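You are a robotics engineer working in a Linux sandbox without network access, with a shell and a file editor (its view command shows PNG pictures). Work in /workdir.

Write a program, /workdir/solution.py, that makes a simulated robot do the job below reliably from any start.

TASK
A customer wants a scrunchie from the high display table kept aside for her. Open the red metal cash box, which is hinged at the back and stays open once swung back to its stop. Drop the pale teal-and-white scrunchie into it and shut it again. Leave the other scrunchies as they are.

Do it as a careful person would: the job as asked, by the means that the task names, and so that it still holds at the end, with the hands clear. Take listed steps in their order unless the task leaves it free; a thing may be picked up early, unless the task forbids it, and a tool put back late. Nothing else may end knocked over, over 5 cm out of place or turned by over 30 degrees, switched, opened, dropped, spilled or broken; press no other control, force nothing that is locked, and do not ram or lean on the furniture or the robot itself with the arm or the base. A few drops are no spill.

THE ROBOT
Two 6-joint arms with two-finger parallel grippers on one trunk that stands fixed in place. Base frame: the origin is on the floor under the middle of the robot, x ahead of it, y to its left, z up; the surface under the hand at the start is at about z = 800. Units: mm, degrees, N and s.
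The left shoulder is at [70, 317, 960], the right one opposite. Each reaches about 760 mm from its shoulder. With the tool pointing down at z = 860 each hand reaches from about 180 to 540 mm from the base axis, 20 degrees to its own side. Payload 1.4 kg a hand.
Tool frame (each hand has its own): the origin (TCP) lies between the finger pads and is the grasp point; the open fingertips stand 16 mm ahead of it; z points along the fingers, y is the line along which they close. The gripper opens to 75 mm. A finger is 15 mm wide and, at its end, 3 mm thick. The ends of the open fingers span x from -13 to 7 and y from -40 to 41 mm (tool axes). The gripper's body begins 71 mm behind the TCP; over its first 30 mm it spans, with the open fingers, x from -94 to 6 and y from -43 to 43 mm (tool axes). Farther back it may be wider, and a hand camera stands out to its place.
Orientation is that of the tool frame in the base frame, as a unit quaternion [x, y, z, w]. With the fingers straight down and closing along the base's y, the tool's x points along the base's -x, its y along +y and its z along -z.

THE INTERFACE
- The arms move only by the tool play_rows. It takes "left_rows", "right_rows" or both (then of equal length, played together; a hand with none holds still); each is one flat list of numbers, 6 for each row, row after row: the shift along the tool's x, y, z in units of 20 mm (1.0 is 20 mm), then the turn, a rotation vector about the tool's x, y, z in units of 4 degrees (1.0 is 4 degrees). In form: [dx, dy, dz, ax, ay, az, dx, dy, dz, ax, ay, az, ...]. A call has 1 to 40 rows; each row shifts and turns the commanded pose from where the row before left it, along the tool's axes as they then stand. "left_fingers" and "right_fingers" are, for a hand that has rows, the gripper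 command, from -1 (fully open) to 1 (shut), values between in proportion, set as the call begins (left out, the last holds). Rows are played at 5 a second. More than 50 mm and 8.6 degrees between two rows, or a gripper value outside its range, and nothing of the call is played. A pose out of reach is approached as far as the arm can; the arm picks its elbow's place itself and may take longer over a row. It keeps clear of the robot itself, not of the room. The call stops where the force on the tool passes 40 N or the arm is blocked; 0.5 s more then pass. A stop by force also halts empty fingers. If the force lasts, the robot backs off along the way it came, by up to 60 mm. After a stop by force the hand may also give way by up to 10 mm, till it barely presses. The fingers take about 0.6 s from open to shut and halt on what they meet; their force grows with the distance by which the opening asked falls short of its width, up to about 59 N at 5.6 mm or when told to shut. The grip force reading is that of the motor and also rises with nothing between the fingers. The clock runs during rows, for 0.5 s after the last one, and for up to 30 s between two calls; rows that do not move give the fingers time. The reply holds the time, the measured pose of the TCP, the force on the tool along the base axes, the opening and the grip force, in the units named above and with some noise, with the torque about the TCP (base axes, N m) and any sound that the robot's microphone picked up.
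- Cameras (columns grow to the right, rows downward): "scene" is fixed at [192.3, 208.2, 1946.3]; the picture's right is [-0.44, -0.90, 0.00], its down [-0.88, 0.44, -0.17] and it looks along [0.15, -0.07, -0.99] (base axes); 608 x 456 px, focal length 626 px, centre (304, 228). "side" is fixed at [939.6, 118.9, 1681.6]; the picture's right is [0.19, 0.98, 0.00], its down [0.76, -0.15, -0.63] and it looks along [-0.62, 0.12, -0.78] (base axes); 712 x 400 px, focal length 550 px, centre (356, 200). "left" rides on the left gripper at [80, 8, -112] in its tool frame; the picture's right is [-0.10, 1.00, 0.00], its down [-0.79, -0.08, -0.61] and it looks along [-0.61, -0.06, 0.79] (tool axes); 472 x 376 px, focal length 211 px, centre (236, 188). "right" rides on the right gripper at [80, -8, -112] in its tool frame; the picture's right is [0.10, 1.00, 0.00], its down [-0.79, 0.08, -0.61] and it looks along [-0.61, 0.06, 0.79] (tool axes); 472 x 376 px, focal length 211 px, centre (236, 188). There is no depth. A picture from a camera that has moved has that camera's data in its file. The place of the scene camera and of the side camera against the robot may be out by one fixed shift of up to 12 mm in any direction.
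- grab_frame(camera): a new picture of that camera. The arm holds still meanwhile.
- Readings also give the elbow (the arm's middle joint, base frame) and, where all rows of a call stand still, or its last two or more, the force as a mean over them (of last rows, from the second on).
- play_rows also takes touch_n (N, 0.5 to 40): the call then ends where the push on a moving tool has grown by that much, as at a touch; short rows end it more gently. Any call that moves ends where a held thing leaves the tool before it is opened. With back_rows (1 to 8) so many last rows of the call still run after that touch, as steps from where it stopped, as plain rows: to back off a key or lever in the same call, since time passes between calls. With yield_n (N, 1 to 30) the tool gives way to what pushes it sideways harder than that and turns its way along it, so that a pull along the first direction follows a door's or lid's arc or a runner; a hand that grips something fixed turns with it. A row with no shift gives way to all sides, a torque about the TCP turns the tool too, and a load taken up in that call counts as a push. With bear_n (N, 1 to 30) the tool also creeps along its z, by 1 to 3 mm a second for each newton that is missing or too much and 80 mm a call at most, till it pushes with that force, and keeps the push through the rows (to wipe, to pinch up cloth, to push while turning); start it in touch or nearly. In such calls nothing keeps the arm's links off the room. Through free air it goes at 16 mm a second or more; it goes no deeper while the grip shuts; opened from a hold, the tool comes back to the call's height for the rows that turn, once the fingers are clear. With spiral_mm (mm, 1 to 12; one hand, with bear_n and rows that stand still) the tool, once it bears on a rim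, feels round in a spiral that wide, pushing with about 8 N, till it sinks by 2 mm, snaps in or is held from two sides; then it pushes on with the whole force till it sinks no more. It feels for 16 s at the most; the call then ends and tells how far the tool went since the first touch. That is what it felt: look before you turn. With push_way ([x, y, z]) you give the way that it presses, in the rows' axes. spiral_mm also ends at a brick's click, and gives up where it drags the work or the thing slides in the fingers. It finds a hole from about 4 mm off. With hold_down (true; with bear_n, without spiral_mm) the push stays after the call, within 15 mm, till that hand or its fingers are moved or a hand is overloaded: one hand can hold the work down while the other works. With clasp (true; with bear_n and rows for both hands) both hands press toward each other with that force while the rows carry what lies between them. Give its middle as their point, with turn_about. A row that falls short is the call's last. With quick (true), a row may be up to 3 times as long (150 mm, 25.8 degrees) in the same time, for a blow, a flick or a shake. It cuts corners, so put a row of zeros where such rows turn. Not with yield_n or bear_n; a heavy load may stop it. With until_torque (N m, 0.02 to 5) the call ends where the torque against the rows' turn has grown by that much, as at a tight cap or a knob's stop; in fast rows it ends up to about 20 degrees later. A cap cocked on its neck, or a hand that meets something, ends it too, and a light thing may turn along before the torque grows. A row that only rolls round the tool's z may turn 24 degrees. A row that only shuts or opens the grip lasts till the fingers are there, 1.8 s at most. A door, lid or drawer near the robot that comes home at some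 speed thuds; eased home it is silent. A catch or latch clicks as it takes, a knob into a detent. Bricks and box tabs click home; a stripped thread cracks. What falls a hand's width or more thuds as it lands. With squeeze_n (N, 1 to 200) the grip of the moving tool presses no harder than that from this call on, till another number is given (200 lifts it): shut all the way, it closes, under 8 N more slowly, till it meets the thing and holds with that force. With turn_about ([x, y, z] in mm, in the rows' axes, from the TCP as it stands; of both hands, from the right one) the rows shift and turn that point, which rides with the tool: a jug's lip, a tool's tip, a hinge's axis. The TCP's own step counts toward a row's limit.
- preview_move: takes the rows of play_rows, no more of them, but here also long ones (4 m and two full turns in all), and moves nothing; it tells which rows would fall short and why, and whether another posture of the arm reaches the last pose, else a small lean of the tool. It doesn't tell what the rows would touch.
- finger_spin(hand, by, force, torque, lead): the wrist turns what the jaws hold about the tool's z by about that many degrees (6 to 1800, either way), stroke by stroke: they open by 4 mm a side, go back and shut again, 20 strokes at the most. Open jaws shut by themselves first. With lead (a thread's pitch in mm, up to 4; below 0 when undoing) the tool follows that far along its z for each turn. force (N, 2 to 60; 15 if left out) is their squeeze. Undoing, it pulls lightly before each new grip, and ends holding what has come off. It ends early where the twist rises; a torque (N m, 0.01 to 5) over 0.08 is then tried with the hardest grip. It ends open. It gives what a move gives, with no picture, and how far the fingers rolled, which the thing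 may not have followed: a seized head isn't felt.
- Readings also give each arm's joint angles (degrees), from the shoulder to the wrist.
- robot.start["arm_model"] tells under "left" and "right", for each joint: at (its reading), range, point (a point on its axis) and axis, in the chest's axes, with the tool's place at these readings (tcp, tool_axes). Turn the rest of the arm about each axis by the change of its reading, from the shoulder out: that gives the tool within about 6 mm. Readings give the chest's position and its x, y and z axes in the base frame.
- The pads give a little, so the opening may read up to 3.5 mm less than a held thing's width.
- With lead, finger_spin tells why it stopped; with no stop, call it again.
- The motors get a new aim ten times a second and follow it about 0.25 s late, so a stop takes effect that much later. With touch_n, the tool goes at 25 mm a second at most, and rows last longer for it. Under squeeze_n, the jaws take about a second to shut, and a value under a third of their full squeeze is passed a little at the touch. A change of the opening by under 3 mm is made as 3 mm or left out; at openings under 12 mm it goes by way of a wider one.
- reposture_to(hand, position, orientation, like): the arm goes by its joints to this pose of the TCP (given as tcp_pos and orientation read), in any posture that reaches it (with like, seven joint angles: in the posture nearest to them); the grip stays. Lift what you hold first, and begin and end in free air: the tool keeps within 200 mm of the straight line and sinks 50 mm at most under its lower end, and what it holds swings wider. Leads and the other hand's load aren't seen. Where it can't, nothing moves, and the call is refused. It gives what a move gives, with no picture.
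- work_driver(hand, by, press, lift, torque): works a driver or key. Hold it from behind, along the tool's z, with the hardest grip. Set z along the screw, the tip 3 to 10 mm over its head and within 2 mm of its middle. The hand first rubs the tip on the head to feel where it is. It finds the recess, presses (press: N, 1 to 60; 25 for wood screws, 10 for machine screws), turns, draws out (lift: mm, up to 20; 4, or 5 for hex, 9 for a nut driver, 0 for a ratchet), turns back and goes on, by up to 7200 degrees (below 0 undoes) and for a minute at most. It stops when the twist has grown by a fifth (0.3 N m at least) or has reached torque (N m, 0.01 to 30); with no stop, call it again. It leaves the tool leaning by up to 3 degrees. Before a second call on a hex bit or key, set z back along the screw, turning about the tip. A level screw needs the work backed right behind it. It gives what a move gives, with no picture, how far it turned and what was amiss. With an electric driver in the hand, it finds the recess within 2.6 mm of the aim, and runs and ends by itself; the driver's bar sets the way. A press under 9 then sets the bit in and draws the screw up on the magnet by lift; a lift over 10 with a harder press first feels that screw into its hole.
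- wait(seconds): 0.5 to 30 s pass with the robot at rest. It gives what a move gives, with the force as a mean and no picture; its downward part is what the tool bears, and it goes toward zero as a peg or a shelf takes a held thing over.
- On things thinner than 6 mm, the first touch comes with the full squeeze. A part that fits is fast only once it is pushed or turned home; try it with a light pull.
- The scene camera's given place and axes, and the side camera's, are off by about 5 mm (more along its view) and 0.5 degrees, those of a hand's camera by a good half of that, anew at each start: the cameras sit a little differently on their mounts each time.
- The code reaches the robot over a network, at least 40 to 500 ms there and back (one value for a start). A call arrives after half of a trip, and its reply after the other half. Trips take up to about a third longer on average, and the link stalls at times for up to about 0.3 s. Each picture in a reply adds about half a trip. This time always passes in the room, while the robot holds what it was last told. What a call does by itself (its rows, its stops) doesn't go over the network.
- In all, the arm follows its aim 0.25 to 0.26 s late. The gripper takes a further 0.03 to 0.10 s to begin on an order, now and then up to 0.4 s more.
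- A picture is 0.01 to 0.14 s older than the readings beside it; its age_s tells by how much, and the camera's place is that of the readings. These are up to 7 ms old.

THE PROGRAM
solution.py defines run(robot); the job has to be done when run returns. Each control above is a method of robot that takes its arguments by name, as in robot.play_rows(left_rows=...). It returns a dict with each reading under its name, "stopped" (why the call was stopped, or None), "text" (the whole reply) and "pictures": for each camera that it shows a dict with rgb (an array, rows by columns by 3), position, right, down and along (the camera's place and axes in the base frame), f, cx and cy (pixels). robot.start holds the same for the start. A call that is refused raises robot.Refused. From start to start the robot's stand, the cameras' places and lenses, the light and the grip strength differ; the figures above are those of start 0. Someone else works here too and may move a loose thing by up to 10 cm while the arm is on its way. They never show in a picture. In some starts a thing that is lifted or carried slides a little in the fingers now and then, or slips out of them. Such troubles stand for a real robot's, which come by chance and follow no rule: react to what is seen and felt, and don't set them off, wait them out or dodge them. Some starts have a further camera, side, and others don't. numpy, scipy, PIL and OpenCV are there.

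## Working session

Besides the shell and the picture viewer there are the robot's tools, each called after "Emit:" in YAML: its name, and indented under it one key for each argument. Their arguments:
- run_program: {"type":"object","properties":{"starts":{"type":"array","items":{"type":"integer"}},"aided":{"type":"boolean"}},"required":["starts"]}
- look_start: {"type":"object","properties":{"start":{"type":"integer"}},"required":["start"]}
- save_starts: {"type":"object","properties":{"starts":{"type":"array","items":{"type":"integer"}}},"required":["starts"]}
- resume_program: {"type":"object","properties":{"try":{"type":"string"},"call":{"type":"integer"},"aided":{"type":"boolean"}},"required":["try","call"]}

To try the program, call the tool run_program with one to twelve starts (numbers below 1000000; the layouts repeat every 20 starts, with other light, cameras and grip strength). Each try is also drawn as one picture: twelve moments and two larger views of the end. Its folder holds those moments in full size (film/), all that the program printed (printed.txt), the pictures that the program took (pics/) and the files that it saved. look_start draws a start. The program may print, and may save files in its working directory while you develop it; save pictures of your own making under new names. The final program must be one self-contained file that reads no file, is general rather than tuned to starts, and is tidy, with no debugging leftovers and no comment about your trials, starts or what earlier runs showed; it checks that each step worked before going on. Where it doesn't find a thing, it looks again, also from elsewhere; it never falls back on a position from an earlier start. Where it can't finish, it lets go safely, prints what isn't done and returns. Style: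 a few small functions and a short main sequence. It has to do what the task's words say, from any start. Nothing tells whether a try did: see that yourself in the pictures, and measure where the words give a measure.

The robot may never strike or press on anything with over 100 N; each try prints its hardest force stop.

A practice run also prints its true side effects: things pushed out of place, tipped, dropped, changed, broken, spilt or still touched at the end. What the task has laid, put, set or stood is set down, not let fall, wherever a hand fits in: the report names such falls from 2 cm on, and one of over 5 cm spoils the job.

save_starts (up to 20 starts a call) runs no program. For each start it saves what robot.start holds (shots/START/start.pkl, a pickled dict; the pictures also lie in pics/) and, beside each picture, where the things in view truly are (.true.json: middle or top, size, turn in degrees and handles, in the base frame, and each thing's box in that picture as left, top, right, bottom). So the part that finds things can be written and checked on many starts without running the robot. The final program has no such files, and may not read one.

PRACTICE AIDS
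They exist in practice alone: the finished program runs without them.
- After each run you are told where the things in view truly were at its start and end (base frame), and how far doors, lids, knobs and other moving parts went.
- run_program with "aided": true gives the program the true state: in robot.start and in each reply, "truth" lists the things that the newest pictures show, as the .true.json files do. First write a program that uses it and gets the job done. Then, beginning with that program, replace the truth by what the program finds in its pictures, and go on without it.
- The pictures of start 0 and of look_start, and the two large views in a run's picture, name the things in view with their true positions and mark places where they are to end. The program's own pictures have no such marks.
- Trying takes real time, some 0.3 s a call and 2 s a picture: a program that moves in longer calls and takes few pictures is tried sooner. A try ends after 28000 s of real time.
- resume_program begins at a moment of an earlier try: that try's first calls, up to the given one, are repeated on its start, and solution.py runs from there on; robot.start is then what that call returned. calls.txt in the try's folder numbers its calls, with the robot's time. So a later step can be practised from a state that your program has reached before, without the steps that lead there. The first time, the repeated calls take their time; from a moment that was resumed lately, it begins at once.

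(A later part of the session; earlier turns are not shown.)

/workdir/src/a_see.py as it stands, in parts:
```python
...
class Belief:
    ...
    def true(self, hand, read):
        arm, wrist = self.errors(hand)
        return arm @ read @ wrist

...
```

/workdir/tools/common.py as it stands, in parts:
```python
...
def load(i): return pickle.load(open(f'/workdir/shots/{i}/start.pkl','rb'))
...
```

```bash
cd /workdir; cat src/b_move.py
```

```text
# ---------------------------------------------------------------- moving

class Unfinished(Exception):
    """A step that could not be done."""


class Arm:
    STIFFNESS = (80, 80, 80, 80, 10, 10, 10)  # of each joint, in N m per radian

    def __init__(self, side, start):
        self.side, self.model, self.chest = side, start["arm_model"][side], pose(start["chest position"])
        self.foot = apply(self.chest, self.model["point"][0])[:2]
        self.sign = 1 if side == "left" else -1
        self.note(start)
        self.aim, self.adrift = self.read, False
        self.mount = inv(self.read) @ camera_pose(start["pictures"][side])

    def note(self, reply):
        self.read = pose(reply[self.side + "_tcp_pos"])
        self.read[:3, :3] = Rotation.from_quat(reply[self.side + "_orientation"]).as_matrix()
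        self.width, self.force = reply[self.side + "_width"], np.array(reply[self.side + "_ft_force"])
        self.angles = np.array(reply[self.side + "_joint angles"])

    def distance(self, place):
        return norm(place[:2] - self.foot)

    def bearing(self, place):
        return np.degrees(np.arctan2(*(place[:2] - self.foot)[::-1]))

    def strain(self, force, torque=(0, 0, 0)):
        """What to put before the command so that the soft joints exert this force and torque."""
        chain, strain = self.chest, np.eye(4)
        for point, axis, turn, stiffness in zip(self.model["point"], self.model["axis"],
                                                self.angles - self.model["at"], self.STIFFNESS):
            at, along = apply(chain, point), chain[:3, :3] @ axis
            load = along @ (np.cross(self.read[:3, 3] - at, force) / 1000 + torque)
            strain = strain @ turn_about(at, along * np.degrees(load / stiffness))
            chain = chain @ turn_about(point, np.multiply(axis, turn))
        return strain


def poses_between(start, goal, count):
    """The steps of a straight line with an even turn."""
    step, turn = (goal - start)[:3, 3] / count, turn_of(inv(start) @ goal) / count
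    return [pose(step * k) @ start @ pose(turn=turn * k) for k in range(1, count + 1)]


def rows_along(poses):
    steps = [inv(before) @ after for before, after in zip(poses, poses[1:])]
    return np.ravel([(step[:3, 3] / 20, turn_of(step) / 4) for step in steps]).round(7).tolist()


def shifted(matrix, shift):
    return pose(shift) @ matrix


class Rig:
    """The robot together with the belief about it and its surroundings."""

    def __init__(self, robot):
        self.robot, self.belief, self.clicked, self.spot = robot, Belief(), False, None
        self.arms = {side: Arm(side, robot.start) for side in ("left", "right")}
        self.hand, self.helper = self.arms.values()
        self.fixed = [name for name in ("scene", "side") if name in robot.start["pictures"]]

    def share_work(self):
        """The arm that is nearer to the box does the work, and the other one helps."""
        self.hand, self.helper = sorted(self.arms.values(), key=lambda arm: arm.distance(self.belief["box"]))
        self.view(self.helper.side)

    def accept(self, belief):
        """Takes over a new belief; tells whether there was one."""
        self.belief = belief or self.belief
        return belief is not None

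    def where(self, arm):
        return self.belief.true(arm.side, arm.read)

    def view(self, camera):
        """A new picture; a hand's camera is first checked against the fingers that it sees."""
        arm, reply = self.arms.get(camera), self.robot.grab_frame(camera=camera)
        self.clicked |= "click" in reply["text"]
        view = View(camera, reply["pictures"][camera], arm, None if arm is self.hand else self.hand)
        if arm and arm.width > 40:
            belief, share = view.fit(self.belief, view.gripper[:4], darkness, [], reaches=(10, 6, 3, 3))
            if share > 0.45:
                self.belief = belief
        if arm:
            self.belief.loosen(camera + " wrist", (0.8, 0.8, 0.8, 0.3, 0.3, 0.3))
        return view

    def look(self):
        return self.view(self.hand.side)

    def send(self, lines, opening=None, **options):
        """Plays each arm's line of poses in one call; tells whether it ran to its end."""
        rows = {arm.side + "_rows": rows_along(line) for arm, line in lines.items()}
        if opening is not None:
            options.update({arm.side + "_fingers": 1 - opening / 37.5 for arm in lines})
        reply = self.robot.play_rows(**rows, **options)
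        self.clicked |= "click" in reply["text"]
        short = re.search(r"out of reach.*?row (\d+)", reply["text"])
        for arm, line in lines.items():
            arm.aim = line[int(short[1]) if short else -1]
        for arm in self.arms.values():
            arm.note(reply)
            if reply["stopped"] or arm.side + " hand out of reach" in reply["text"]:
                arm.aim, arm.adrift = arm.read, True
        return not (reply["stopped"] or short)

    def play(self, paths, step=30, turn=6, still=0, **options):
        """Takes each arm through its list of poses (as read); tells whether all rows were played."""
        lines = {arm: [arm.aim] for arm in paths}
        for goals in zip(*paths.values()):
            gaps = [inv(line[-1]) @ goal for line, goal in zip(lines.values(), goals)]
            count = 1 + int(max(max(norm(gap[:3, 3]) / step, norm(turn_of(gap)) / turn) for gap in gaps))
            for line, goal in zip(lines.values(), goals):
                line += poses_between(line[-1], goal, count)
        for line in lines.values():
            line += line[-1:] * still
        return all(self.send({arm: lines[arm][first:first + 41] for arm in lines}, **options)
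                   for first in range(0, len(line) - 1, 40))

    def restate(self, arm):
        """Sets the command outright, as it is known only roughly after a call was cut short."""
        if arm.adrift:
            before = arm.read
            turn = Rotation.from_matrix(arm.aim[:3, :3]).as_quat()
            try:
                arm.note(self.robot.reposture_to(hand=arm.side, position=arm.aim[:3, 3].tolist(),
                                                 orientation=turn.tolist(), like=arm.angles.tolist()))
                arm.adrift = False
            except self.robot.Refused as reason:
                print("The command stays as it is:", reason)
            SAY('restate', arm.side, (arm.read - before)[:3, 3], turn_of(inv(before) @ arm.read))

    def move(self, arm, *goals, **options):
        return self.play({arm: [self.belief.read(arm.side, goal) for goal in goals]}, **options)

    def grip(self, arm, opening, **options):
        self.play({arm: [arm.aim]}, still=5, opening=opening, **options)

    def push(self, arm, calm, force, **options):
        """Lets the hand press from a calm command with a force given in the box's axes."""
        self.play({arm: [arm.strain(self.belief.spot()[:3, :3] @ force) @ calm]}, still=1, **options)

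    def relax(self, *arms):
        self.play({arm: [arm.read] for arm in arms}, step=8)

    def pitch_for(self, arm, path, pitches):
        """The first of the pitches at which the arm reaches all the poses of `path(pitch)`."""
        for pitch in pitches:
            goals = [arm.aim] + [self.belief.read(arm.side, goal) for goal in path(pitch)]
            if "fall short" not in self.robot.preview_move(**{arm.side + "_rows": rows_along(goals)})["text"]:
                break
        return pitch
```

```bash
cd /workdir; cat src/c_job.py
```

```text
# ---------------------------------------------------------------- finding things

TIP = (3, 0, 16)
CLEAR = TABLE + 245  # the fingertips pass over the display at this height
ASIDE = {"left": hand_pose((210, 470, CLEAR), 10, 75), "right": hand_pose((215, -260, CLEAR), 20, 75)}
LOOKOUTS = [hand_pose((200, 100, CLEAR + 15), -25, 72), hand_pose((200, 120, CLEAR + 15), 15, 72),
            hand_pose((300, 130, CLEAR + 15), 15, 65)]  # from the floor under the arm


def in_box(belief, place, heading, pitch, roll=0, point=TIP):
    return belief.box() @ hand_pose(place, heading, pitch, roll, point)


def likeliest(view, guesses, *search):
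    """The two guesses whose shadows suit the view best, each with its score and shift."""
    found = [(*view.search(guess, *search), guess) for guess in guesses]
    return sorted(found, key=lambda entry: -entry[0])[:2]


def lid_guesses(belief, loose, lids=(0, LID_STOP)):
    for lid in lids:
        guess = belief.copy()
        guess.loosen("box", loose)
        guess.reset("lid", lid, 1)
        yield guess


def box_guesses(view, belief):
    """Boxes of every heading, about where the view shows a red patch of their size."""
    def placed(shift, heading):
        guess = belief.copy()
        guess["box"] = (*view.place(belief, TABLE + 40, shift)[:2], belief["box"][2], heading)
        return guess

    _, patch = view.search(placed((0, 0), 0), BOX_PARTS, redness, 400)
    for heading in range(-60, 61, 10):
        yield from lid_guesses(placed(patch, heading), (200, 200, 0, 20))


def lid_agrees(view, belief):
    """How well the colour where an open lid would stand goes with the believed lid, from 0 to 1."""
    shut = [(LID, lambda known: known.lid(0))]
    red = view.shade(belief, lambda known: known.lid(LID_STOP), LID_FACE, redness, shut)
    return red if belief["lid"][0] > 50 else 1 - red


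def match_box(view, guesses, reach):
    fits = [(score, *view.fit(guess, BOX_PARTS, redness, ["box", "lid", "tilt"], shift))
            for score, shift, guess in likeliest(view, guesses, BOX_PARTS, redness, reach)]
    score, fitted, share = max(fits, key=lambda fit: fit[0] + fit[2] + lid_agrees(view, fit[1]))
    NOTE("box", view, fitted, BOX_PARTS, redness, score, [f'{f[0] + f[2]:.2f}+{lid_agrees(view, f[1]):.2f}' for f in fits], share)
    return fitted if score > 0.3 and share > 0.35 else None


def scrunchie_guesses(view, belief):
    guess = belief.copy()
    guess.reset("scrunchie", view.place(belief, TABLE + 150), (300, 300, 100))
    guess.reset("ruffle", 1, 2)
    guess.reset("lean", 0, 1)
    return [guess]


def leaning_guesses(belief):
    yield belief
    for way in np.arange(6) * np.pi / 3:
        guess = belief.copy()
        guess.reset("lean", (35 * np.cos(way), 35 * np.sin(way)), 15)
        yield guess


def spot_scrunchie(view, guesses, reach):
    """Takes a bearing on the teal scrunchie; those from several views give its place."""
    def middle(belief):
        return view.pixels(belief, Belief.scrunchie, [(0, 0, 0)])[0]

    region = (SURROUNDINGS, Belief.spot)
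    score, shift, guess = likeliest(view, guesses, SCRUNCHIE_PARTS, tealness, reach, region)[0]
    seen, scale = middle(guess) + shift, view.scale(guess, guess["scrunchie"])
    fitted = guess.fitted(guess, lambda belief: middle(belief) - seen, ["scrunchie", view.name], 10 * scale)
    NOTE("scrunchie", view, fitted, SCRUNCHIE_PARTS, paleness, score, shift, 0)
    return fitted if score > 0.3 else None


def match_scrunchie(views, guesses):
    """Lays the ring's outline on all the views; of equally good fits, the most level one is taken."""
    fits = []
    for guess in guesses:
        shares = []
        for view in views:
            score, shift = view.search(guess, SCRUNCHIE_PARTS, tealness, 48)
            scale = view.scale(guess, guess["scrunchie"])
            guess, share = view.fit(guess, SCRUNCHIE_PARTS, paleness, ["scrunchie", "ruffle", "lean"], shift,
                                    3 + scale * np.array([12, 6, 4, 3]), max(1, 2 * scale))
            shares.append(share if score > 0.3 else 0)
        fits.append((np.mean(shares) - norm(guess["lean"]) / 300, guess))
    quality, fitted = max(fits, key=lambda fit: fit[0])
    NOTE("scrunchie", view, fitted, SCRUNCHIE_PARTS, paleness, score, ' '.join(f'{f[0]:.2f}' for f in fits), quality)
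    return fitted if quality > 0.3 else None


def survey(rig, name, guesses, match):
    """Searches the whole of the fixed cameras' views for a thing, and failing that the hand's."""
    step_aside(rig)
    found = None
    for view in map(rig.view, rig.fixed):
        found = (match(view, [found], 100) if found else match(view, guesses(view, rig.belief), 400)) or found
    for lookout in LOOKOUTS:
        if not found and rig.move(rig.hand, shifted(lookout, (*rig.hand.foot, 0)), still=1):
            view = rig.look()
            found = match(view, guesses(view, rig.belief), 300)
    if not rig.accept(found):
        raise Unfinished(f"the {name} was not found")


def step_aside(rig):
    """Takes the working hand back, up and out of the fixed cameras' way."""
    hand = rig.where(rig.hand)
    if hand[2, 3] < CLEAR - 30:
        hand = hand @ pose((0, 0, -20))
        rig.move(rig.hand, hand, shifted(hand, (0, 0, CLEAR - hand[2, 3])), step=20)
    rig.move(rig.hand, ASIDE[rig.hand.side])


def sight_box(rig, lids=(LID_STOP,)):
    """Checks the box with the hand's camera; tells whether it was near where it was believed."""
    view = rig.look()
    return rig.accept(match_box(view, lid_guesses(rig.belief, (4, 4, 0, 1), lids), 40))


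def sight_front(rig, arm, loose):
    """The same from close before the shut box, by its lock and its body, for its lid glares here."""
    view, guess = rig.view(arm.side), rig.belief.copy()
    guess.loosen("box", loose)
    score, shift = view.search(guess, LOCK_PARTS, plainness, 48)
    guess, share = view.fit(guess, LOCK_PARTS, plainness, ["box"], shift, (4, 3, 2), 0.8)
    NOTE("box", view, guess, LOCK_PARTS, plainness, score, shift, share)
    return score > 0.3 and share > 0.5 and rig.accept(
        view.fit(guess, BOX_PARTS[:1], redness, ["box"], reaches=(6, 3, 3), hiders=BOX_PARTS)[0])


def on_table(belief):
    """Whether the scrunchie has fallen onto the pale table, against which its outline is no use."""
    x, y, z = apply(inv(belief.box()), belief["scrunchie"])
    return z < 80 and (abs(x) > 90 or abs(y) > 130)


def sight_scrunchie(rig):
    view, belief = rig.look(), rig.belief
    belief.loosen("scrunchie", (5, 5, 0) if on_table(belief) else (1, 1, 0))
    return rig.accept(spot_scrunchie(view, [belief], 48) if on_table(belief)
                      else match_scrunchie([view], [belief]))


def box_is_open(rig):
    """Brings the hand over the box and finds out how it stands."""
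    for side in (15, 15, 50, -25):
        rig.move(rig.hand, in_box(rig.belief, (-80, side, 190), 0, 68), still=1)
        rig.restate(rig.hand)
        if sight_box(rig, (0, LID_STOP)):
            return rig.belief["lid"][0] > 50
        survey(rig, "cash box", box_guesses, match_box)
    raise Unfinished("the cash box was not made out from close by")


def line_up(rig, arm, goal, sight, far, near, tolerance):
    """Runs a hand up to `goal(near)` till it arrives true, for its joints stick and sag.

    Gives the shift that makes a command come true, or None if the target is lost.
    """
    lead = np.zeros(3)
    for _ in range(7):
        run_up = [shifted(goal(out), lead) for out in (far, near)]
        if not (rig.move(arm, *run_up, step=7, still=2) and sight()):
            return None
        error = (goal(near) - rig.where(arm))[:3, 3]
        SAY('servo', error @ rig.belief.box()[:3, :3], lead)
        if np.all(abs(error @ rig.belief.box()[:3, :3]) < tolerance):
            break
        lead += 0.65 * error
    return (rig.belief.true(arm.side, arm.aim) - rig.where(arm))[:3, 3]


# ---------------------------------------------------------------- opening

PIVOT = (-2, 0, 16)  # the fingertips' upper corner
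GRASP = np.array([-88, 0, 55])  # where it lies when they hold the lip
PROP = 52  # the helper's opening while it brakes the box


def at_lip(belief, angle, pitch=51, out=0):
    """The hand's pose with the fingertips beside the lid's lip, or `out` mm short of it."""
    return belief.lid(angle) @ hand_pose((-85 - out, 0, 59), 0, pitch - angle, point=PIVOT)


def holds_lip(rig):
    return 65 < rig.hand.width < 72.5


def pinch_lip(rig):
    """Takes the lip by its ends, which fit narrowly between the open fingers."""
    def goal(out):
        return at_lip(rig.belief, 0, out=out)

    def sight():
        return sight_front(rig, hand, (1, 1, 0, 0.2))

    hand = rig.hand
    rig.move(hand, goal(45), still=1, opening=75)
    found = sight_front(rig, hand, (6, 6, 0, 1.5))
    lead = line_up(rig, hand, goal, sight, 28, 9, (5, 1.1, 2.5)) if found else None
    if lead is None:
        return False
    rig.move(hand, shifted(goal(-3), lead), step=4, still=1)
    calm = hand.aim
    rig.push(hand, calm, (2, 0, 0), step=4)
    for _ in range(6):
        rig.push(hand, calm, (4, 0, 0), step=4)
        if apply(inv(rig.belief.box()) @ rig.where(hand), PIVOT)[2] < GRASP[2] + 1.8:
            break
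        calm = shifted(calm, (0, 0, -1.5))
    rig.grip(hand, 0, squeeze_n=200)
    rig.play({hand: [calm]})
    SAY('pinch', rig.hand.width, apply(inv(rig.belief.box()) @ rig.where(rig.hand), PIVOT))
    return holds_lip(rig)


def follow_lip(rig, part):
    """Tells from the hand on the lip where the box is, and its "tilt" or else its "lid"'s angle."""
    belief, hand = rig.belief, rig.where(rig.hand)
    lip, axis = apply(hand, PIVOT), HEEL if part == "tilt" else HINGE
    heights = np.array([apply(inv(belief.spot()), lip)[2], GRASP[2]]) - axis[2]
    now, shut = np.degrees(np.arcsin(np.clip(heights / norm(GRASP - axis), -1, 1)))
    belief.reset("tilt", 0, 0.05)
    belief.reset("lid", 0, 0.05)
    belief.reset(part, now - shut, 0.8)
    belief["box"] = (*belief["box"][:3], np.degrees(np.arctan2(-hand[0, 1], hand[1, 1])))
    belief["box"] += np.append((lip - apply(belief.lid(), GRASP))[:2], (0, 0))


def lid_is_free(rig):
    """Tells whether the lid alone is lifted: the red inside then shows where the lock would be."""
    follow_lip(rig, "tilt")
    lock = [(-83, y, z) for y in range(-6, 7, 3) for z in range(26, 39, 3)]
    free = holds_lip(rig) and rig.look().shade(rig.belief, Belief.box, lock, redness) > 0.8
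    SAY('foot', free, TRUTH.get('cash box lid', {}).get('now'))
    return free


def lift_lip(rig):
    """Lifts the lip a little, and far enough from the trunk for the helper to get under it."""
    hand, belief = rig.hand, rig.belief
    follow_lip(rig, "tilt")
    room = pose((np.clip(450 - rig.spot[0, 3], 0, 100), 0, 0))
    raised = rig.spot @ room @ turn_about(HEEL, (0, 11, 0)) @ inv(belief.box()) @ rig.where(hand)
    lead = np.array([0, 0, 10.0])
    for _ in range(4):
        rig.move(hand, shifted(raised, lead), step=8, turn=3, still=2)
        error = (raised - rig.where(hand))[:3, 3]
        SHOW(rig, f'tilt {error}')
        if not holds_lip(rig) or np.all(abs(error) < (12, 12, 3)):
            break
        lead += 0.8 * error
    return holds_lip(rig)


def at_wall(rig, out, pitch):
    """The helper's pose with one fingertip on the table and one on the box, or `out` mm short."""
    sign = rig.hand.sign
    return rig.belief.spot() @ hand_pose((-72, 2 * sign, 47), 24 * sign, pitch, 88 * sign,
                                         (0, PROP / 2 * sign, 16 + out))


def way_to_wall(rig):
    """The helper's way there, close to the trunk and clear of the displays."""
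    sign = rig.hand.sign
    return [ASIDE[rig.helper.side], hand_pose((150, -120 * sign, 1020), 50 * sign, 56, -10 * sign),
            rig.belief.spot() @ hand_pose((-300, -98 * sign, 180), 41 * sign, 58), at_wall(rig, 75, 27)]


def prop_wall(rig):
    """Sets the helper against the box's front, under the lip."""
    def goal(out):
        return at_wall(rig, out, pitch)

    def lowest(pitch):
        return [shifted(at_wall(rig, out, pitch), (0, 0, -8)) for out in (50, 0)]

    def sight():
        return sight_front(rig, helper, 0)

    helper = rig.helper
    follow_lip(rig, "tilt")
    if not sight():
        return False
    pitch = rig.pitch_for(helper, lowest, (25, 27, 29, 31))
    lead = line_up(rig, helper, goal, sight, 50, 22, (10, 5, 3))
    if lead is None or not rig.move(helper, shifted(goal(0), lead - (0, 0, 6)), step=5, still=1):
        return False
    rig.push(helper, helper.aim, (5, 0, -4), step=8)
    SHOW(rig, f'stem3 {pitch}')
    return holds_lip(rig)


def pry(rig):
    """Draws the box against the helper's fingertip, which brakes its body, and lifts the lip harder."""
    hand, helper, axes = rig.hand, rig.helper, rig.belief.box()[:3, :3]
    start, post, moved, lift = hand.read, helper.read, np.zeros(3), 7
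    for step in range(20):
        push = min(10 + 6 * step, 23)
        pull = hand.strain(axes @ (-push - 1, 0, lift)) @ shifted(start, axes @ (moved * (1, 0, 1)))
        brake = helper.strain(axes @ (push, 0.15 * push * hand.sign, -3 - 0.27 * push)) @ post
        done = rig.play({hand: [pull], helper: [brake]}, step=10, turn=2, still=2)
        jump = (hand.read - start)[:3, 3] @ axes - moved
        moved += jump
        SHOW(rig, f'pull {push} {lift:.1f} {norm((helper.aim - helper.read)[:3, 3]):.0f}')
        gave = jump[2] > 7 or norm(jump) > 14 or moved[2] > 27
        if gave or not done or not holds_lip(rig) or lid_is_free(rig):
            break
        lift += 1.3 if jump[2] < 2.5 else 0.3
    rig.relax(hand, helper)
    SHOW(rig, f'pull end')


def free_catch(rig):
    """A firm catch outweighs the box, and then it takes both hands to free it."""
    helper = rig.helper
    if lift_lip(rig) and not lid_is_free(rig):
        way = way_to_wall(rig)
        if rig.move(helper, *way, opening=PROP) and prop_wall(rig):
            pry(rig)
        rig.move(helper, rig.where(helper) @ pose((0, 0, -40)), step=8)
        passed = 1 + np.argmin([norm((goal - rig.where(helper))[:3, 3]) for goal in way])
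        rig.move(helper, *way[:passed][::-1], step=20)
        rig.restate(helper)
    if not lid_is_free(rig):
        return False
    follow_lip(rig, "lid")
    rig.move(rig.hand, at_lip(rig.belief, 22, 56), step=8, still=2)
    return lid_is_free(rig)


def slide_box(rig, part):
    """Slides the box by its lip back to its spot, where the lid swings clear of its neighbours."""
    for _ in range(4):
        follow_lip(rig, part)
        off = inv(rig.belief.spot()) @ rig.spot
        SHOW(rig, f'slide {off[:2, 3]} {apply(off, HINGE)[1]:.1f}')
        if not holds_lip(rig) or np.all(np.abs([*off[:2, 3], apply(off, HINGE)[1]]) < (12, 6, 5)):
            break
        goal = rig.spot @ inv(rig.belief.spot()) @ rig.belief.true(rig.hand.side, rig.hand.aim)
        rig.move(rig.hand, goal, step=5, turn=2, still=1)
    return holds_lip(rig)


def swing_open(rig):
    """Takes the lip along its arc. The hand tilts along as far as it can, or it rolls off the lip."""
    steepest = [rig.pitch_for(rig.hand, lambda pitch: [at_lip(rig.belief, angle + 2, pitch + 2)],
                              range(78, 33, -4)) for angle in (45, 85, LID_STOP)]
    angles = np.linspace(rig.belief["lid"][0] + 4, LID_STOP, 20)
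    pitches = np.interp(angles, (10, 45, 85, LID_STOP), (50, *steepest))
    rig.move(rig.hand, *[at_lip(rig.belief, angle, pitch) for angle, pitch in zip(angles, pitches)],
             step=10, still=2, squeeze_n=30)
    SHOW(rig, f'swing {steepest}')


def let_go(rig):
    rig.relax(rig.hand)
    rig.grip(rig.hand, 75)
    rig.move(rig.hand, shifted(rig.where(rig.hand), rig.belief.spot()[:3, :3] @ (-50, 0, 15)), step=12)
    rig.belief.reset("tilt", 0, 0.05)
    rig.belief.loosen("box", (5, 5, 0, 2))


def open_box(rig):
    if box_is_open(rig):
        return True
    if pinch_lip(rig):
        if rig.spot is None:
            rig.spot = rig.belief.spot() @ pose((0, 2, 0))
        if free_catch(rig) and slide_box(rig, "lid"):
            swing_open(rig)
        elif slide_box(rig, "tilt"):
            rig.belief.reset("tilt", 0, 0.05)
            rig.move(rig.hand, at_lip(rig.belief, 0), step=5, still=1)
    let_go(rig)
    return box_is_open(rig)


# ---------------------------------------------------------------- the scrunchie

ASTRIDE = 54  # the opening that puts one finger into the ring's middle


def astride(wall, heading, roll, pitch, out=None):
    """The hand's pose astride a ring's wall, `out` mm short of it, or else clear above it."""
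    slope, roll_sine, pitch_sine, pitch_cosine = np.radians(min(90, pitch + 10)), *np.sin(
        np.radians([roll, pitch, 90 - pitch]))
    ahead, tip = 12 * pitch_cosine * abs(roll_sine), max(wall[2] - 12 * pitch_sine, TABLE + 7)
    if out is None:
        out = max(80, (CLEAR - tip) / np.sin(slope))
    place = (ahead - out * np.cos(slope), 0, tip + out * np.sin(slope))
    return pose((*wall[:2], 0), (0, 0, heading)) @ hand_pose(place, 0, pitch, roll, (2, 0, 15))


def far_off(rig):
    return rig.hand.distance(rig.belief["scrunchie"]) > 560


def ring_grasp(rig):
    """Where to take the scrunchie's wall, and the hand's heading and roll for it.

    That is at its right; at its top if it leans; at its front if it is far off or down beside the tray.
    """
    belief, lean = rig.belief, rig.belief["lean"]
    heading = rig.hand.bearing(belief["scrunchie"]) if far_off(rig) else belief["box"][3]
    way = heading + (180 + 5 * rig.hand.sign if far_off(rig) or on_table(belief) else -90)
    if norm(lean) > 15:
        way = np.degrees(np.arctan2(lean[0], -lean[1]))
    wall = apply(belief.scrunchie() @ pose(turn=(0, 0, way)), (29, 0, 0))
    return wall, heading, (heading - way) % 180 - 90


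def at_ring(rig, pitch, out=None):
    return astride(*ring_grasp(rig), pitch, out)


def holds_scrunchie(rig):
    return 4 < rig.hand.width < 40


def ring_pitch(rig, flat=False):
    """The steepest pitch that reaches the scrunchie with some to spare, or else the flattest."""
    def path(pitch):
        return [at_ring(rig, pitch + (-6 if flat else 3), out) for out in (None, 50, 0)]

    return rig.pitch_for(rig.hand, path, range(60, 80, 5) if flat else range(78, 25, -5))


def locate_scrunchie(rig):
    """Looks at it from two places above, which gives its height and tells whether it leans."""
    survey(rig, "teal scrunchie", scrunchie_guesses, spot_scrunchie)
    pitch, (_, heading, roll), views = ring_pitch(rig), ring_grasp(rig), []
    for side in (50, -30):
        above = apply(pose(rig.belief["scrunchie"], (0, 0, heading)), (-20, side, 0))
        rig.move(rig.hand, astride(above, heading, roll if far_off(rig) else 0, pitch),
                 still=1, opening=ASTRIDE)
        views.append(rig.look())
        if not rig.accept(spot_scrunchie(views[-1], [rig.belief], 160)):
            return False
    return on_table(rig.belief) or rig.accept(match_scrunchie(views, leaning_guesses(rig.belief)))


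def pick_scrunchie(rig, pitch):
    def goal(out=None):
        return at_ring(rig, pitch, out)

    hand = rig.hand
    rig.move(hand, goal())
    lead = line_up(rig, hand, goal, lambda: sight_scrunchie(rig), 60, 35, (3, 3, 5))
    if lead is not None and rig.move(hand, shifted(goal(0), lead), step=6, still=2):
        SAY('down', (goal(0) - rig.where(hand))[:3, 3] @ goal(0)[:3, :3], hand.force)
        rig.grip(hand, 0, squeeze_n=20)
        SAY('grip', hand.width)
    rig.move(hand, goal(), step=10)
    return holds_scrunchie(rig)


def way_to_floor(rig, pitch):
    """The hand's way over the box and down, steep enough to fit in, till the ring is on its floor."""
    belief, (_, heading, roll), steep = rig.belief, ring_grasp(rig), max(pitch, 62)
    held = inv(at_ring(rig, pitch, 0)) @ belief.scrunchie()
    ring = apply(hand_pose((0, 0, 0), 0, steep, roll, TIP) @ held, SCRUNCHIE.ends)
    return [in_box(belief, (20, 130, 240), heading - belief["box"][3], pitch, roll),
            in_box(belief, (-25, 20, 170), 0, steep, roll),
            in_box(belief, (5, 20, 3 - ring[..., 2].min()), 0, steep, roll)]


def carry_scrunchie(rig, pitch):
    """Takes it over the box; tells whether it is still held and the box stands open below it."""
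    rig.move(rig.hand, *way_to_floor(rig, pitch)[:2], step=20, still=1)
    return (sight_box(rig) or box_is_open(rig)) and holds_scrunchie(rig)


def lay_scrunchie(rig, resting):
    """Lets it go just short of the hand's pose in which it would rest, and draws back."""
    def short(out):
        return shifted(resting @ pose((0, 0, -out / 2)), (0, 0, out / 2))

    hand = rig.hand
    rig.move(hand, short(80), step=15)
    rig.move(hand, short(40), step=12)
    rig.move(hand, short(9), step=6, still=1)
    SHOW(rig, 'laid')
    rig.relax(hand)
    rig.grip(hand, ASTRIDE)
    rig.move(hand, resting @ pose((0, 0, -45)), short(110), step=15)


def put_back(rig):
    """Returns the scrunchie to where it was taken from, if it is held."""
    if holds_scrunchie(rig):
        step_aside(rig)
        pitch = ring_pitch(rig, flat=on_table(rig.belief))
        rig.move(rig.hand, at_ring(rig, pitch))
        lay_scrunchie(rig, at_ring(rig, pitch, 0))


def scrunchie_in_box(rig):
    """Tells whether teal shows on the floor of the box and none across its rim."""
    view = rig.look()
    floor, rim = (view.shade(rig.belief, Belief.box, part, tealness) for part in (BOX_FLOOR, BOX_RIM))
    SAY('in box', f'{floor:.3f} {rim:.3f}')
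    return floor > 0.02 > rim


def stow_scrunchie(rig):
    if locate_scrunchie(rig):
        pitch = ring_pitch(rig, flat=on_table(rig.belief))
        SAY('pitch', pitch)
        if pick_scrunchie(rig, pitch) and carry_scrunchie(rig, pitch):
            lay_scrunchie(rig, way_to_floor(rig, pitch)[-1])
    put_back(rig)
    return box_is_open(rig) and scrunchie_in_box(rig)


# ---------------------------------------------------------------- shutting

CAGE = 62  # the opening with the lid's edge between the fingers


def at_edge(rig, angle, pitch, depth, upper, gap=0):
    """The pose with the lid's front edge between the fingers, `depth` mm up the upper or lower pad.

    An arm that comes from far to one side keeps some of its slant, so as to reach.
    """
    edge, pad = ((-80, 55, 78), CAGE / 2 - gap) if upper else ((-83, 55, 53), -CAGE / 2)
    sign, slant = rig.hand.sign, rig.hand.bearing(rig.belief["box"]) - rig.belief["box"][3]
    kept = pose(turn=(0, (slant - np.clip(slant, -22, 22)) * sign, 0))
    return (rig.belief.lid(angle) @ hand_pose(edge, 0, pitch - angle, 90 * sign) @ kept
            @ pose((-3, -pad * sign, depth - 16)))


def lower_lid(rig):
    """Tips the lid forward with the upper finger and lets it down on the lower one."""
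    def around(depth, pitch):
        return at_edge(rig, LID_STOP, pitch, depth, True, 10)

    hand = rig.hand
    top = rig.pitch_for(hand, lambda pitch: [around(-25, pitch), around(25, pitch)], range(70, 34, -5))
    middle = rig.pitch_for(hand, lambda pitch: [at_edge(rig, 80, pitch + 2, 25, True)], range(66, 44, -5))
    before = shifted(around(-25, top), rig.belief.box()[:3, :3] @ (-110, -5, 35))
    rig.move(hand, before, around(-25, top), still=1, opening=CAGE)
    if not (sight_box(rig) and rig.move(hand, around(25, top), step=8, still=1)):
        rig.move(hand, around(-25, top), before, step=12)
        return
    SHOW(rig, f'caged {top} {middle}')
    tipping = [at_edge(rig, angle, np.interp(angle, (80, LID_STOP), (middle, top)), 25, True)
               for angle in range(LID_STOP, 74, -5)]
    sinking = [at_edge(rig, angle, np.interp(angle, (10, 60), (44, middle)),
                       np.interp(angle, (10, 60), (22, 30)), False) for angle in range(60, 9, -5)]
    rig.move(hand, *tipping, step=6)
    SHOW(rig, 'tipped')
    rig.move(hand, *sinking, step=9, still=1)
    SHOW(rig, 'low')
    rig.move(hand, at_edge(rig, 4, 44, 18, False), step=5, still=1)
    SHOW(rig, 'down')
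    for _ in range(2):
        if rig.move(hand, at_edge(rig, 1, 44, -22, False), step=4, opening=75):
            break
    rig.move(hand, in_box(rig.belief, (-90, 40, 140), 0, 60, 70 * hand.sign))


def press_lid(rig):
    """Presses the lid's front down till the catch takes."""
    hand, above = rig.hand, in_box(rig.belief, (-58, 0, 125), 0, 70)
    rig.move(hand, above, opening=0)
    rig.move(hand, in_box(rig.belief, (-58, 0, 81), 0, 70), step=8, still=1)
    calm = hand.aim
    for force in range(5, 26, 5):
        if not rig.clicked:
            rig.push(hand, calm, (0, 0, -force), step=5)
            SHOW(rig, f'press {force}')
    rig.move(hand, above, step=12)


def shut_box(rig):
    rig.clicked = False
    if box_is_open(rig):
        lower_lid(rig)
        if box_is_open(rig):
            return False
    if not rig.clicked:
        press_lid(rig)
        box_is_open(rig)
    return rig.belief["lid"][0] < (50 if rig.clicked else 2)


# ---------------------------------------------------------------- the job

def run(robot):
    rig = Rig(robot)
    to_do = {"open the cash box": open_box, "put the teal scrunchie into it": stow_scrunchie,
             "shut the cash box": shut_box}
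    try:
        rig.play({arm: [ASIDE[side]] for side, arm in rig.arms.items()})
        survey(rig, "cash box", box_guesses, match_box)
        rig.share_work()
        for name, step in list(to_do.items()):
            if not any(SAY('TRY', name) or step(rig) for _ in range(5)):
                break
            del to_do[name]
    except (Unfinished, robot.Refused) as reason:
        print("Stopped:", reason)
        put_back(rig)
    SHOW(rig, 'end')
    rig.grip(rig.hand, 75)
    step_aside(rig)
    print("Not done: " + ", ".join(to_do) if to_do else "Done.")
```

```bash
cd /workdir; cat src/z_dev.py; cat mk.sh; cat tools/sm.sh; ls runs/068_start55 runs/068_start55/film; grep -n "leant" runs/068_start*/out.txt | cut -c1-400
```

```text
# ---- development hooks
import pickle
np.set_printoptions(precision=1, suppress=True, linewidth=200)
LOG = []; OUT = []; FITS = []; TRUTH = {}
def SAY(*a): OUT.append(' '.join(f'{x:.1f}' if isinstance(x, float) else str(x) for x in a))
def NOTE(what, view, fitted, parts, colour, score, shift, share):
    im = cv2.resize(view.rgb, None, fx=2, fy=2, interpolation=cv2.INTER_CUBIC).clip(0, 255); im = (255 * (im / 255.) ** .7).astype(np.uint8)
    for fr, p, n in view.outline(fitted, parts, view.gripper):
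        if not len(p): continue
        at = view.pixels(fitted, fr, p); off = view.edges(colour, at, n, 3)
        for u, o in zip(at, off): cv2.circle(im, tuple(np.int32(((u + .5) * 2 - .5) * 8)), 10, (0, 255, 0) if abs(o) < 1.5 else (255, 255, 0) if np.isfinite(o) else (0, 128, 255), -1, cv2.LINE_AA, 3)
    k = len(FITS); FITS.append(k); cv2.imwrite(f'fit{k:03d}.jpg', im[..., ::-1])
    t = TRUTH.get('cash box'); e = ''
    if what == 'box':
        e = f"tilt {fitted['tilt'][0]:.1f} lid {fitted['lid'][0]:.1f}"
        if t: e += f"/{TRUTH.get('cash box lid', {}).get('now')} err {fitted['box'] - [*t['centre'][:2], 0, t['yaw'] + 90]}"
    else:
        e = f"{fitted['ruffle']} lean {fitted['lean']}"
        if 'ring' in TRUTH: e += f"/{TRUTH['ring']['tilt']} err {fitted['scrunchie'] - TRUTH['ring']['centre']}"
    SAY(f'  fit{k} {what[:3]} {view.name} {score:.2f} {shift} sh {share:.2f}', e)
def SHOW(rig, text):
    R = rig.belief.box()[:3, :3]; r = [x for x in LOG if 'left_ft_force' in x][-1]; t = TRUTH.get('cash box'); o = ''
    for a in (rig.hand, rig.helper):
        if a is rig.hand or text[:4] in ('stem', 'pull'):
            o += f" {a.side[0]} {apply(inv(rig.belief.box()) @ rig.where(a), TIP if a is rig.hand else (0, a.width / 2 * rig.hand.sign, 16))} F{np.array(r.get(a.side + '_mean force', r[a.side + '_ft_force'])) @ R} w{a.width}"
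            if text[:4] in ('stem', 'pull'):
                z = (inv(rig.belief.box()) @ rig.where(a))[:3, 2]; o += f" h{np.degrees(np.arctan2(z[1], z[0])):.0f}p{-np.degrees(np.arcsin(z[2])):.0f}"
    if t: o += f" box {(np.array(t['centre']) - TRUTH['c0']) @ R} {t['yaw'] - TRUTH['y0']} {t['tilt']} lid {TRUTH.get('cash box lid', {}).get('now')}"
    SAY(text, o)
class Spy:
    def __init__(s, robot): s.r = robot; s.start = robot.start; s.Refused = robot.Refused; s.keep(robot.start)
    def keep(s, r):
        LOG.append(r)
        for t in r.get('truth', []):
            TRUTH[t['name']] = t
            if t['name'] == 'cash box': TRUTH.setdefault('c0', np.array(t['centre'])); TRUTH.setdefault('y0', t['yaw'])
        rings = [t for t in r.get('truth', []) if t['name'] == 'scrunchie']
        for t in rings if 'c0' in TRUTH else []:
            if min(norm(apply(pose(turn=(0, 0, -79 - TRUTH['y0'])), np.array(t['centre']) - TRUTH['c0'] * [1, 1, 0]) - p) for p in ((1, 260, 943), (32, 359, 943), (70, 320, 971), (102, 226, 943), (128, 323, 943))) > 17: TRUTH['ring'] = t
        if r is not s.start:
            for x in r['text'].split('\n'):
                if not x.startswith(('time', 'left_', 'right_', 'chest', 'left joints', 'right joints', 'every row', 'stops so far')) and 'taken' not in r: SAY('  !', len(LOG) - 1, x.replace('out of reach, approached as far as the arm can', 'OOR')[:100])
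    def __getattr__(s, name):
        def call(**kw):
            r = getattr(s.r, name)(**kw); s.keep(r); return r
        return call
plain_run = run
def run(robot):
    try: plain_run(Spy(robot))
    finally:
        open('out.txt', 'w').write('\n'.join(OUT) + '\n'); pickle.dump(LOG, open('log.pkl', 'wb'))
cd /workdir/src; cat a_see.py b_move.py c_job.py z_dev.py > ../solution.py; python3 -c "import ast;ast.parse(open('../solution.py').read())"
for d in /workdir/runs/$1_*; do echo "== ${d##*/} side:$(ls $d/pics | grep -c side.png)"; grep -E "^(${2:-TRY|pinch|foot|swing|grip|in box|press|  ! })" $d/out.txt | grep -v 'fall short' | sed -E 's/ +/ /g; s/\[ /[/g; s/ r \[.* box/ box/' | cut -c1-${3:-110} | tr '\n' '|'; echo; done
runs/068_start55:
calls.txt
film
film.png
fit000.jpg
fit001.jpg
fit002.jpg
fit003.jpg
fit004.jpg
fit005.jpg
fit006.jpg
fit007.jpg
fit008.jpg
fit009.jpg
fit010.jpg
fit011.jpg
fit012.jpg
fit013.jpg
fit014.jpg
fit015.jpg
fit016.jpg
log.pkl
out.txt
pics
printed.txt
solution.py

runs/068_start55/film:
00_0s.png
01_11s.png
02_24s.png
03_40s.png
04_57s.png
05_67s.png
06_82s.png
07_95s.png
08_107s.png
09_130s.png
10_148s.png
11_161s.png
runs/068_start55/out.txt:31:  ! 47 the right forearm leant on something, up to 20 N
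runs/068_start55/out.txt:32:  ! 48 the right forearm leant on something, up to 20 N
runs/068_start55/out.txt:34:  ! 49 the right forearm leant on something, up to 21 N
runs/068_start55/out.txt:35:  ! 50 the right forearm leant on something, up to 9 N
runs/068_start55/out.txt:36:  ! 51 the right forearm leant on something, up to 5 N
runs/068_start75/out.txt:48:  ! 69 the right forearm leant on something, up to 21 N
runs/068_start75/out.txt:92:  ! 130 the right forearm leant on something, up to 7 N
runs/068_start75/out.txt:94:  ! 131 the right forearm leant on something, up to 7 N
```

```bash
cd /workdir; cat tools/coll.py; cat tools/dry.py; ls shots/55 shots/55/pics; python3 -c "
import json
for t in json.load(open('shots/55/pics/000_scene.true.json')): print(t)
" 2>&1 | head -40
```

```text
from common import *
from kin import *
from scipy.spatial import cKDTree
np.set_printoptions(precision=0,suppress=True,linewidth=200)
st=load(0); Rb=Rot.from_euler('z',11,degrees=True).as_matrix()
K={h:Kin(st,h) for h in('left','right')}
def cap(a,b,r,n=None):
    a,b=np.array(a,float),np.array(b,float); n=n or max(2,int(np.linalg.norm(b-a)/max(r/2,5)))
    return np.c_[np.linspace(a,b,n),np.full(n,r)]
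def handpts(w,h):
    P=[]
    for z,x0,x1,t in((14,-6,7,3),(0,-20,7,4),(-15,-34,7,7),(-36,-56,7,15),(-53,-74,7,23),(-68,-91,7,30)):
        for s in(1,-1):
            for y in (w/2+2,w/2+t-2): P.append(cap((x0+2,s*y,z),(x1-2,s*y,z),2))
    for y in(-35,-12,12,35): P.append(cap((-86,y,-79),(-2,y,-79),8))
    if w<20: P+=[cap((-86,y,-64),(2,y,-64),4) for y in(-39,39)]
    P+=[cap((-44,0,-110),(-44,0,-180),31),cap((-14,0,-122),(80,0,-122),6),np.array([[86,8 if h=='left' else -8,-120,16]])]
    return np.vstack(P)
def arm(h,p,R,w,q0=None):
    k=K[h]; q,e=k.ik(p,R,q0)
    if e>1: return None,q
    _,_,P,A=k.fk(q,True); H=handpts(w,h); H[:,:3]=H[:,:3]@R.T+p
    J5=p+R@[-44,0,-190]; W=p+R@[-44,0,-240]
    W=P[3]+A[3]*((J5-P[3])@A[3]); E=P[2]+A[2]*((W-P[2])@A[2]); up=A[4]*np.sign(A[4]@np.cross(A[3],J5-W)*SG[h])
    return np.vstack([H,cap(J5,J5+up*70,33),cap(W-A[3]*15,W+A[3]*15,36),cap(W,E,35)]),q
SG={'left':1,'right':1}
for h in K:
    k=K[h]; p,R=np.array(st[h+'_tcp_pos']),tool(0,90,0); _,q=arm(h,p,R,75); _,_,P,A=k.fk(q,True); J5=p+R@[-44,0,-190]; W=P[3]+A[3]*((J5-P[3])@A[3])
    out=np.r_[(p-P[0])[:2],0]; up=A[4]*np.sign(A[4]@np.cross(A[3],J5-W)); SG[h]=np.sign(up@out)
def boxd(X,lo,hi): return np.linalg.norm(np.maximum(np.maximum(np.array(lo)-X[:,:3],X[:,:3]-hi),0),axis=1)-X[:,3]
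def clear(X,c):
    Y=X.copy(); Y[:,:3]=(X[:,:3]-c)@Rb
    return dict(pole=boxd(Y,(-158,-224,0),(-146,-212,380)).min(),bag=min(boxd(Y,(-85,-323,175),(-44,-122,290)).min(),boxd(Y,(-72,-280,290),(-58,-165,340)).min()),hb=boxd(Y,(-47,-313,0),(18,-127,160)).min(),
      plat=boxd(X,(-200,-425,795),(159,425,857)).min(),table=boxd(Y,(-160,-600,-40),(300,400,0)).min(),hat=min((np.linalg.norm(Y[:,:3]-(-55,-218,495),axis=1)-Y[:,3]-90).min(),boxd(Y,(0,-298,370),(95,-138,440)).min()))
def between(A,B): return (np.linalg.norm(A[:,None,:3]-B[None,:,:3],axis=2)-A[:,None,3]-B[None,:,3]).min()
PLAT=880
if __name__=='__main__':
    res={}
    for c in((386,172,800),(457,243,800)):
        c=np.array(c,float); R=tool(11,52,0); LA,q=arm('left',c+Rb@[-83,0,57]-R@[-2,0,16],R,66); print(q,{k:round(v) for k,v in clear(LA,c).items()})
        for l in(-20,-45,-70,-95):
          for hd in(10,20,30,40):
            q=None
            for ph in(25,32,40,50):
              for roll in(-90,-45,0,45,90):
                R=tool(11+hd,ph,roll); A,q=arm('right',c+Rb@[-80,l,20]-R@[3,0,16],R,0,q)
                key=(l,hd,ph,roll)
                if A is None: res.setdefault(key,[]).append(dict(ik=-99)); q=None; continue
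                d=clear(A,c); d['left']=between(A,LA); d['table']+=15
                Y=A.copy(); Y[:,:3]=(A[:,:3]-c)@Rb; d['lid']=boxd(Y,(-83,-125,50),(83,125,82)).min()+20
                res.setdefault(key,[]).append(d)
    sc=sorted(((min(min(d.values()) for d in v),k,v) for k,v in res.items()),key=lambda t:-t[0])
    for s,k,v in sc[:22]: print(round(s),k,{n:round(min(d[n] for d in v)) for n in v[0]})
import coll,sys
from coll import *
src=''.join(open(f'/workdir/src/{n}.py').read() for n in ('a_see','b_move','c_job'))
S={'SAY':lambda *a:None,'SHOW':lambda rig,t:print('   #',t),'NOTE':lambda *a:None}; exec(src,S)
globals().update({k:v for k,v in S.items() if k not in ('fingers',) and not k.startswith('__')})
np.set_printoptions(precision=0,suppress=True,linewidth=200)
class Fake(Rig):
    def __init__(s,n):
        st=load(n); s.belief=Belief(); s.arms={k:Arm(k,st) for k in('left','right')}; s.q={k:None for k in s.arms}
        t=[t for t in truth(n) if t['name']=='cash box'][0]; s.belief['box']=(*t['centre'][:2],0,t['yaw']+90)
        s.belief['scrunchie']=apply(s.belief.box(),(83,220,171)); s.c=np.array([*t['centre'][:2],800.])
        coll.Rb=Rot.from_euler('z',t['yaw']+90,degrees=True).as_matrix(); s.view=lambda c:None; s.share_work(); s.body={}; s.tag=''
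    def pitch_for(s,arm,path,pitches):
        for p in pitches:
            if all(K[arm.side].ik(T[:3,3],T[:3,:3])[1]<1 for T in path(p)): break
        return p
    def relax(s,*a): pass
    def grip(s,*a,**k): pass
    def move(s,arm,*goals,**o):
        best={}; rng=[]
        for g in goals:
            n=2+int(max(norm((g-arm.read)[:3,3])/40,norm(turn_of(inv(arm.read)@g))/15))
            for T in poses_between(arm.read,g,n):
                A,q=coll.arm(arm.side,T[:3,3],T[:3,:3],60,s.q[arm.side])
                if A is None: A,q=coll.arm(arm.side,T[:3,3],T[:3,:3],60)
                if A is None: best['UNREACH']=-1; print('     UNREACH',apply(inv(s.belief.box())@T,TIP),q,round(K[arm.side].ik(T[:3,3],T[:3,:3])[1],1)); continue
                s.q[arm.side]=q; s.body[arm.side]=A; d=coll.clear(A,s.c); rng.append(q)
                o=s.body.get('left' if arm.side=='right' else 'right')
                if o is not None: d['other']=coll.between(A[::2],o[::2])
                Y=A.copy(); Y[:,:3]=(A[:,:3]-s.c)@coll.Rb
                d['tray']=(np.hypot(np.maximum(np.hypot(Y[:,0]-119,Y[:,1]-273)-134,0),np.maximum(abs(Y[:,2]-130)-16,0))-Y[:,3]).min()
                if s.tag=='lay': d['rim']=min(coll.boxd(Y,(-84,-125,0),(-78,125,53)).min(),coll.boxd(Y,(-84,-125,0),(84,-119,53)).min(),coll.boxd(Y,(-84,119,0),(84,125,53)).min())
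                if s.tag in('lay','carry'):
                    Z=A.copy(); Z[:,:3]=apply(inv(s.belief.lid(105)),A[:,:3]); d['lid']=coll.boxd(Z,(-83,-125,53),(83,125,81)).min()
                for k in d: best[k]=min(best.get(k,999),round(d[k]))
            arm.read=arm.aim=g
        r=np.array(rng) if rng else np.zeros((1,6))
        print(f'  {s.tag:8s}{arm.side[0]}',{k:v for k,v in best.items() if v<(45 if k!='table' else 10)},f'el>{r[:,2].min():.0f} j5 {r[:,3].min():.0f}..{r[:,3].max():.0f} j7 {r[:,5].min():.0f}..{r[:,5].max():.0f}')
        return True
for n in map(int,sys.argv[1:]):
    rig=Fake(n); b=rig.belief; h,o=rig.hand,rig.helper; print('START',n,h.side)
    S['sight_box']=lambda *a:True; S['holds_scrunchie']=lambda r:True
    def T(t): rig.tag=t
    T('aside'); [rig.move(a,ASIDE[k]) for k,a in rig.arms.items()]
    T('lookout'); rig.move(h,*[shifted(l,(*h.foot,0)) for l in LOOKOUTS]); step_aside(rig)
    T('look'); [rig.move(h,in_box(b,(-80,y,190),0,68)) for y in (15,-25,50,15)]
    T('lip'); rig.move(h,at_lip(b,0,out=45),at_lip(b,0))
    keep=b['box'].copy(); b['box']=keep+np.append(b.spot()[:2,0]*np.clip(450-keep[0],0,100),(0,0)); b['tilt']=11
    T('lift'); rig.move(h,at_lip(b,0))
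    way=way_to_wall(rig); T('way'); [rig.move(o,w) for w in way[1:]]
    p=rig.pitch_for(o,lambda p:[shifted(at_wall(rig,out,p),(0,0,-8)) for out in(50,0)],(25,27,29,31)); print('   wall pitch',p)
    T('wall'); rig.move(o,at_wall(rig,0,p)); rig.move(o,*way[::-1]); b['box']=keep; b['tilt']=0; b['lid']=22
    T('swing'); rig.move(h,at_lip(b,22,56)); swing_open(rig); b['lid']=105
    T('look'); rig.move(h,shifted(h.read,b.spot()[:3,:3]@(-50,0,15)),in_box(b,(-80,15,190),0,68)); step_aside(rig)
    pitch=ring_pitch(rig); wall,heading,roll=ring_grasp(rig); print('   ring',pitch,heading,roll)
    T('locate')
    for side in(50,-30): rig.move(h,astride(apply(pose(b['scrunchie'],(0,0,heading)),(-20,side,0)),heading,roll if far_off(rig) else 0,pitch))
    T('pick'); rig.move(h,at_ring(rig,pitch),at_ring(rig,pitch,0),at_ring(rig,pitch))
    T('carry'); carry_scrunchie(rig,pitch); T('lay'); r=way_to_floor(rig,pitch)[-1]; print('   rest',apply(inv(b.box())@r,TIP)); lay_scrunchie(rig,r)
    T('look'); rig.move(h,in_box(b,(-80,15,190),0,68))
    T('shut'); lower_lid(rig); T('look'); rig.move(h,in_box(b,(-80,15,190),0,68))
    T('press'); rig.move(h,in_box(b,(-58,0,125),0,70),in_box(b,(-58,0,81),0,70)); step_aside(rig)
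shots/55:
pics
start.pkl

shots/55/pics:
000_left.json
000_left.png
000_left.true.json
000_right.json
000_right.png
000_right.true.json
000_scene.json
000_scene.png
000_scene.true.json
000_side.json
000_side.png
000_side.true.json
time_s
things
```

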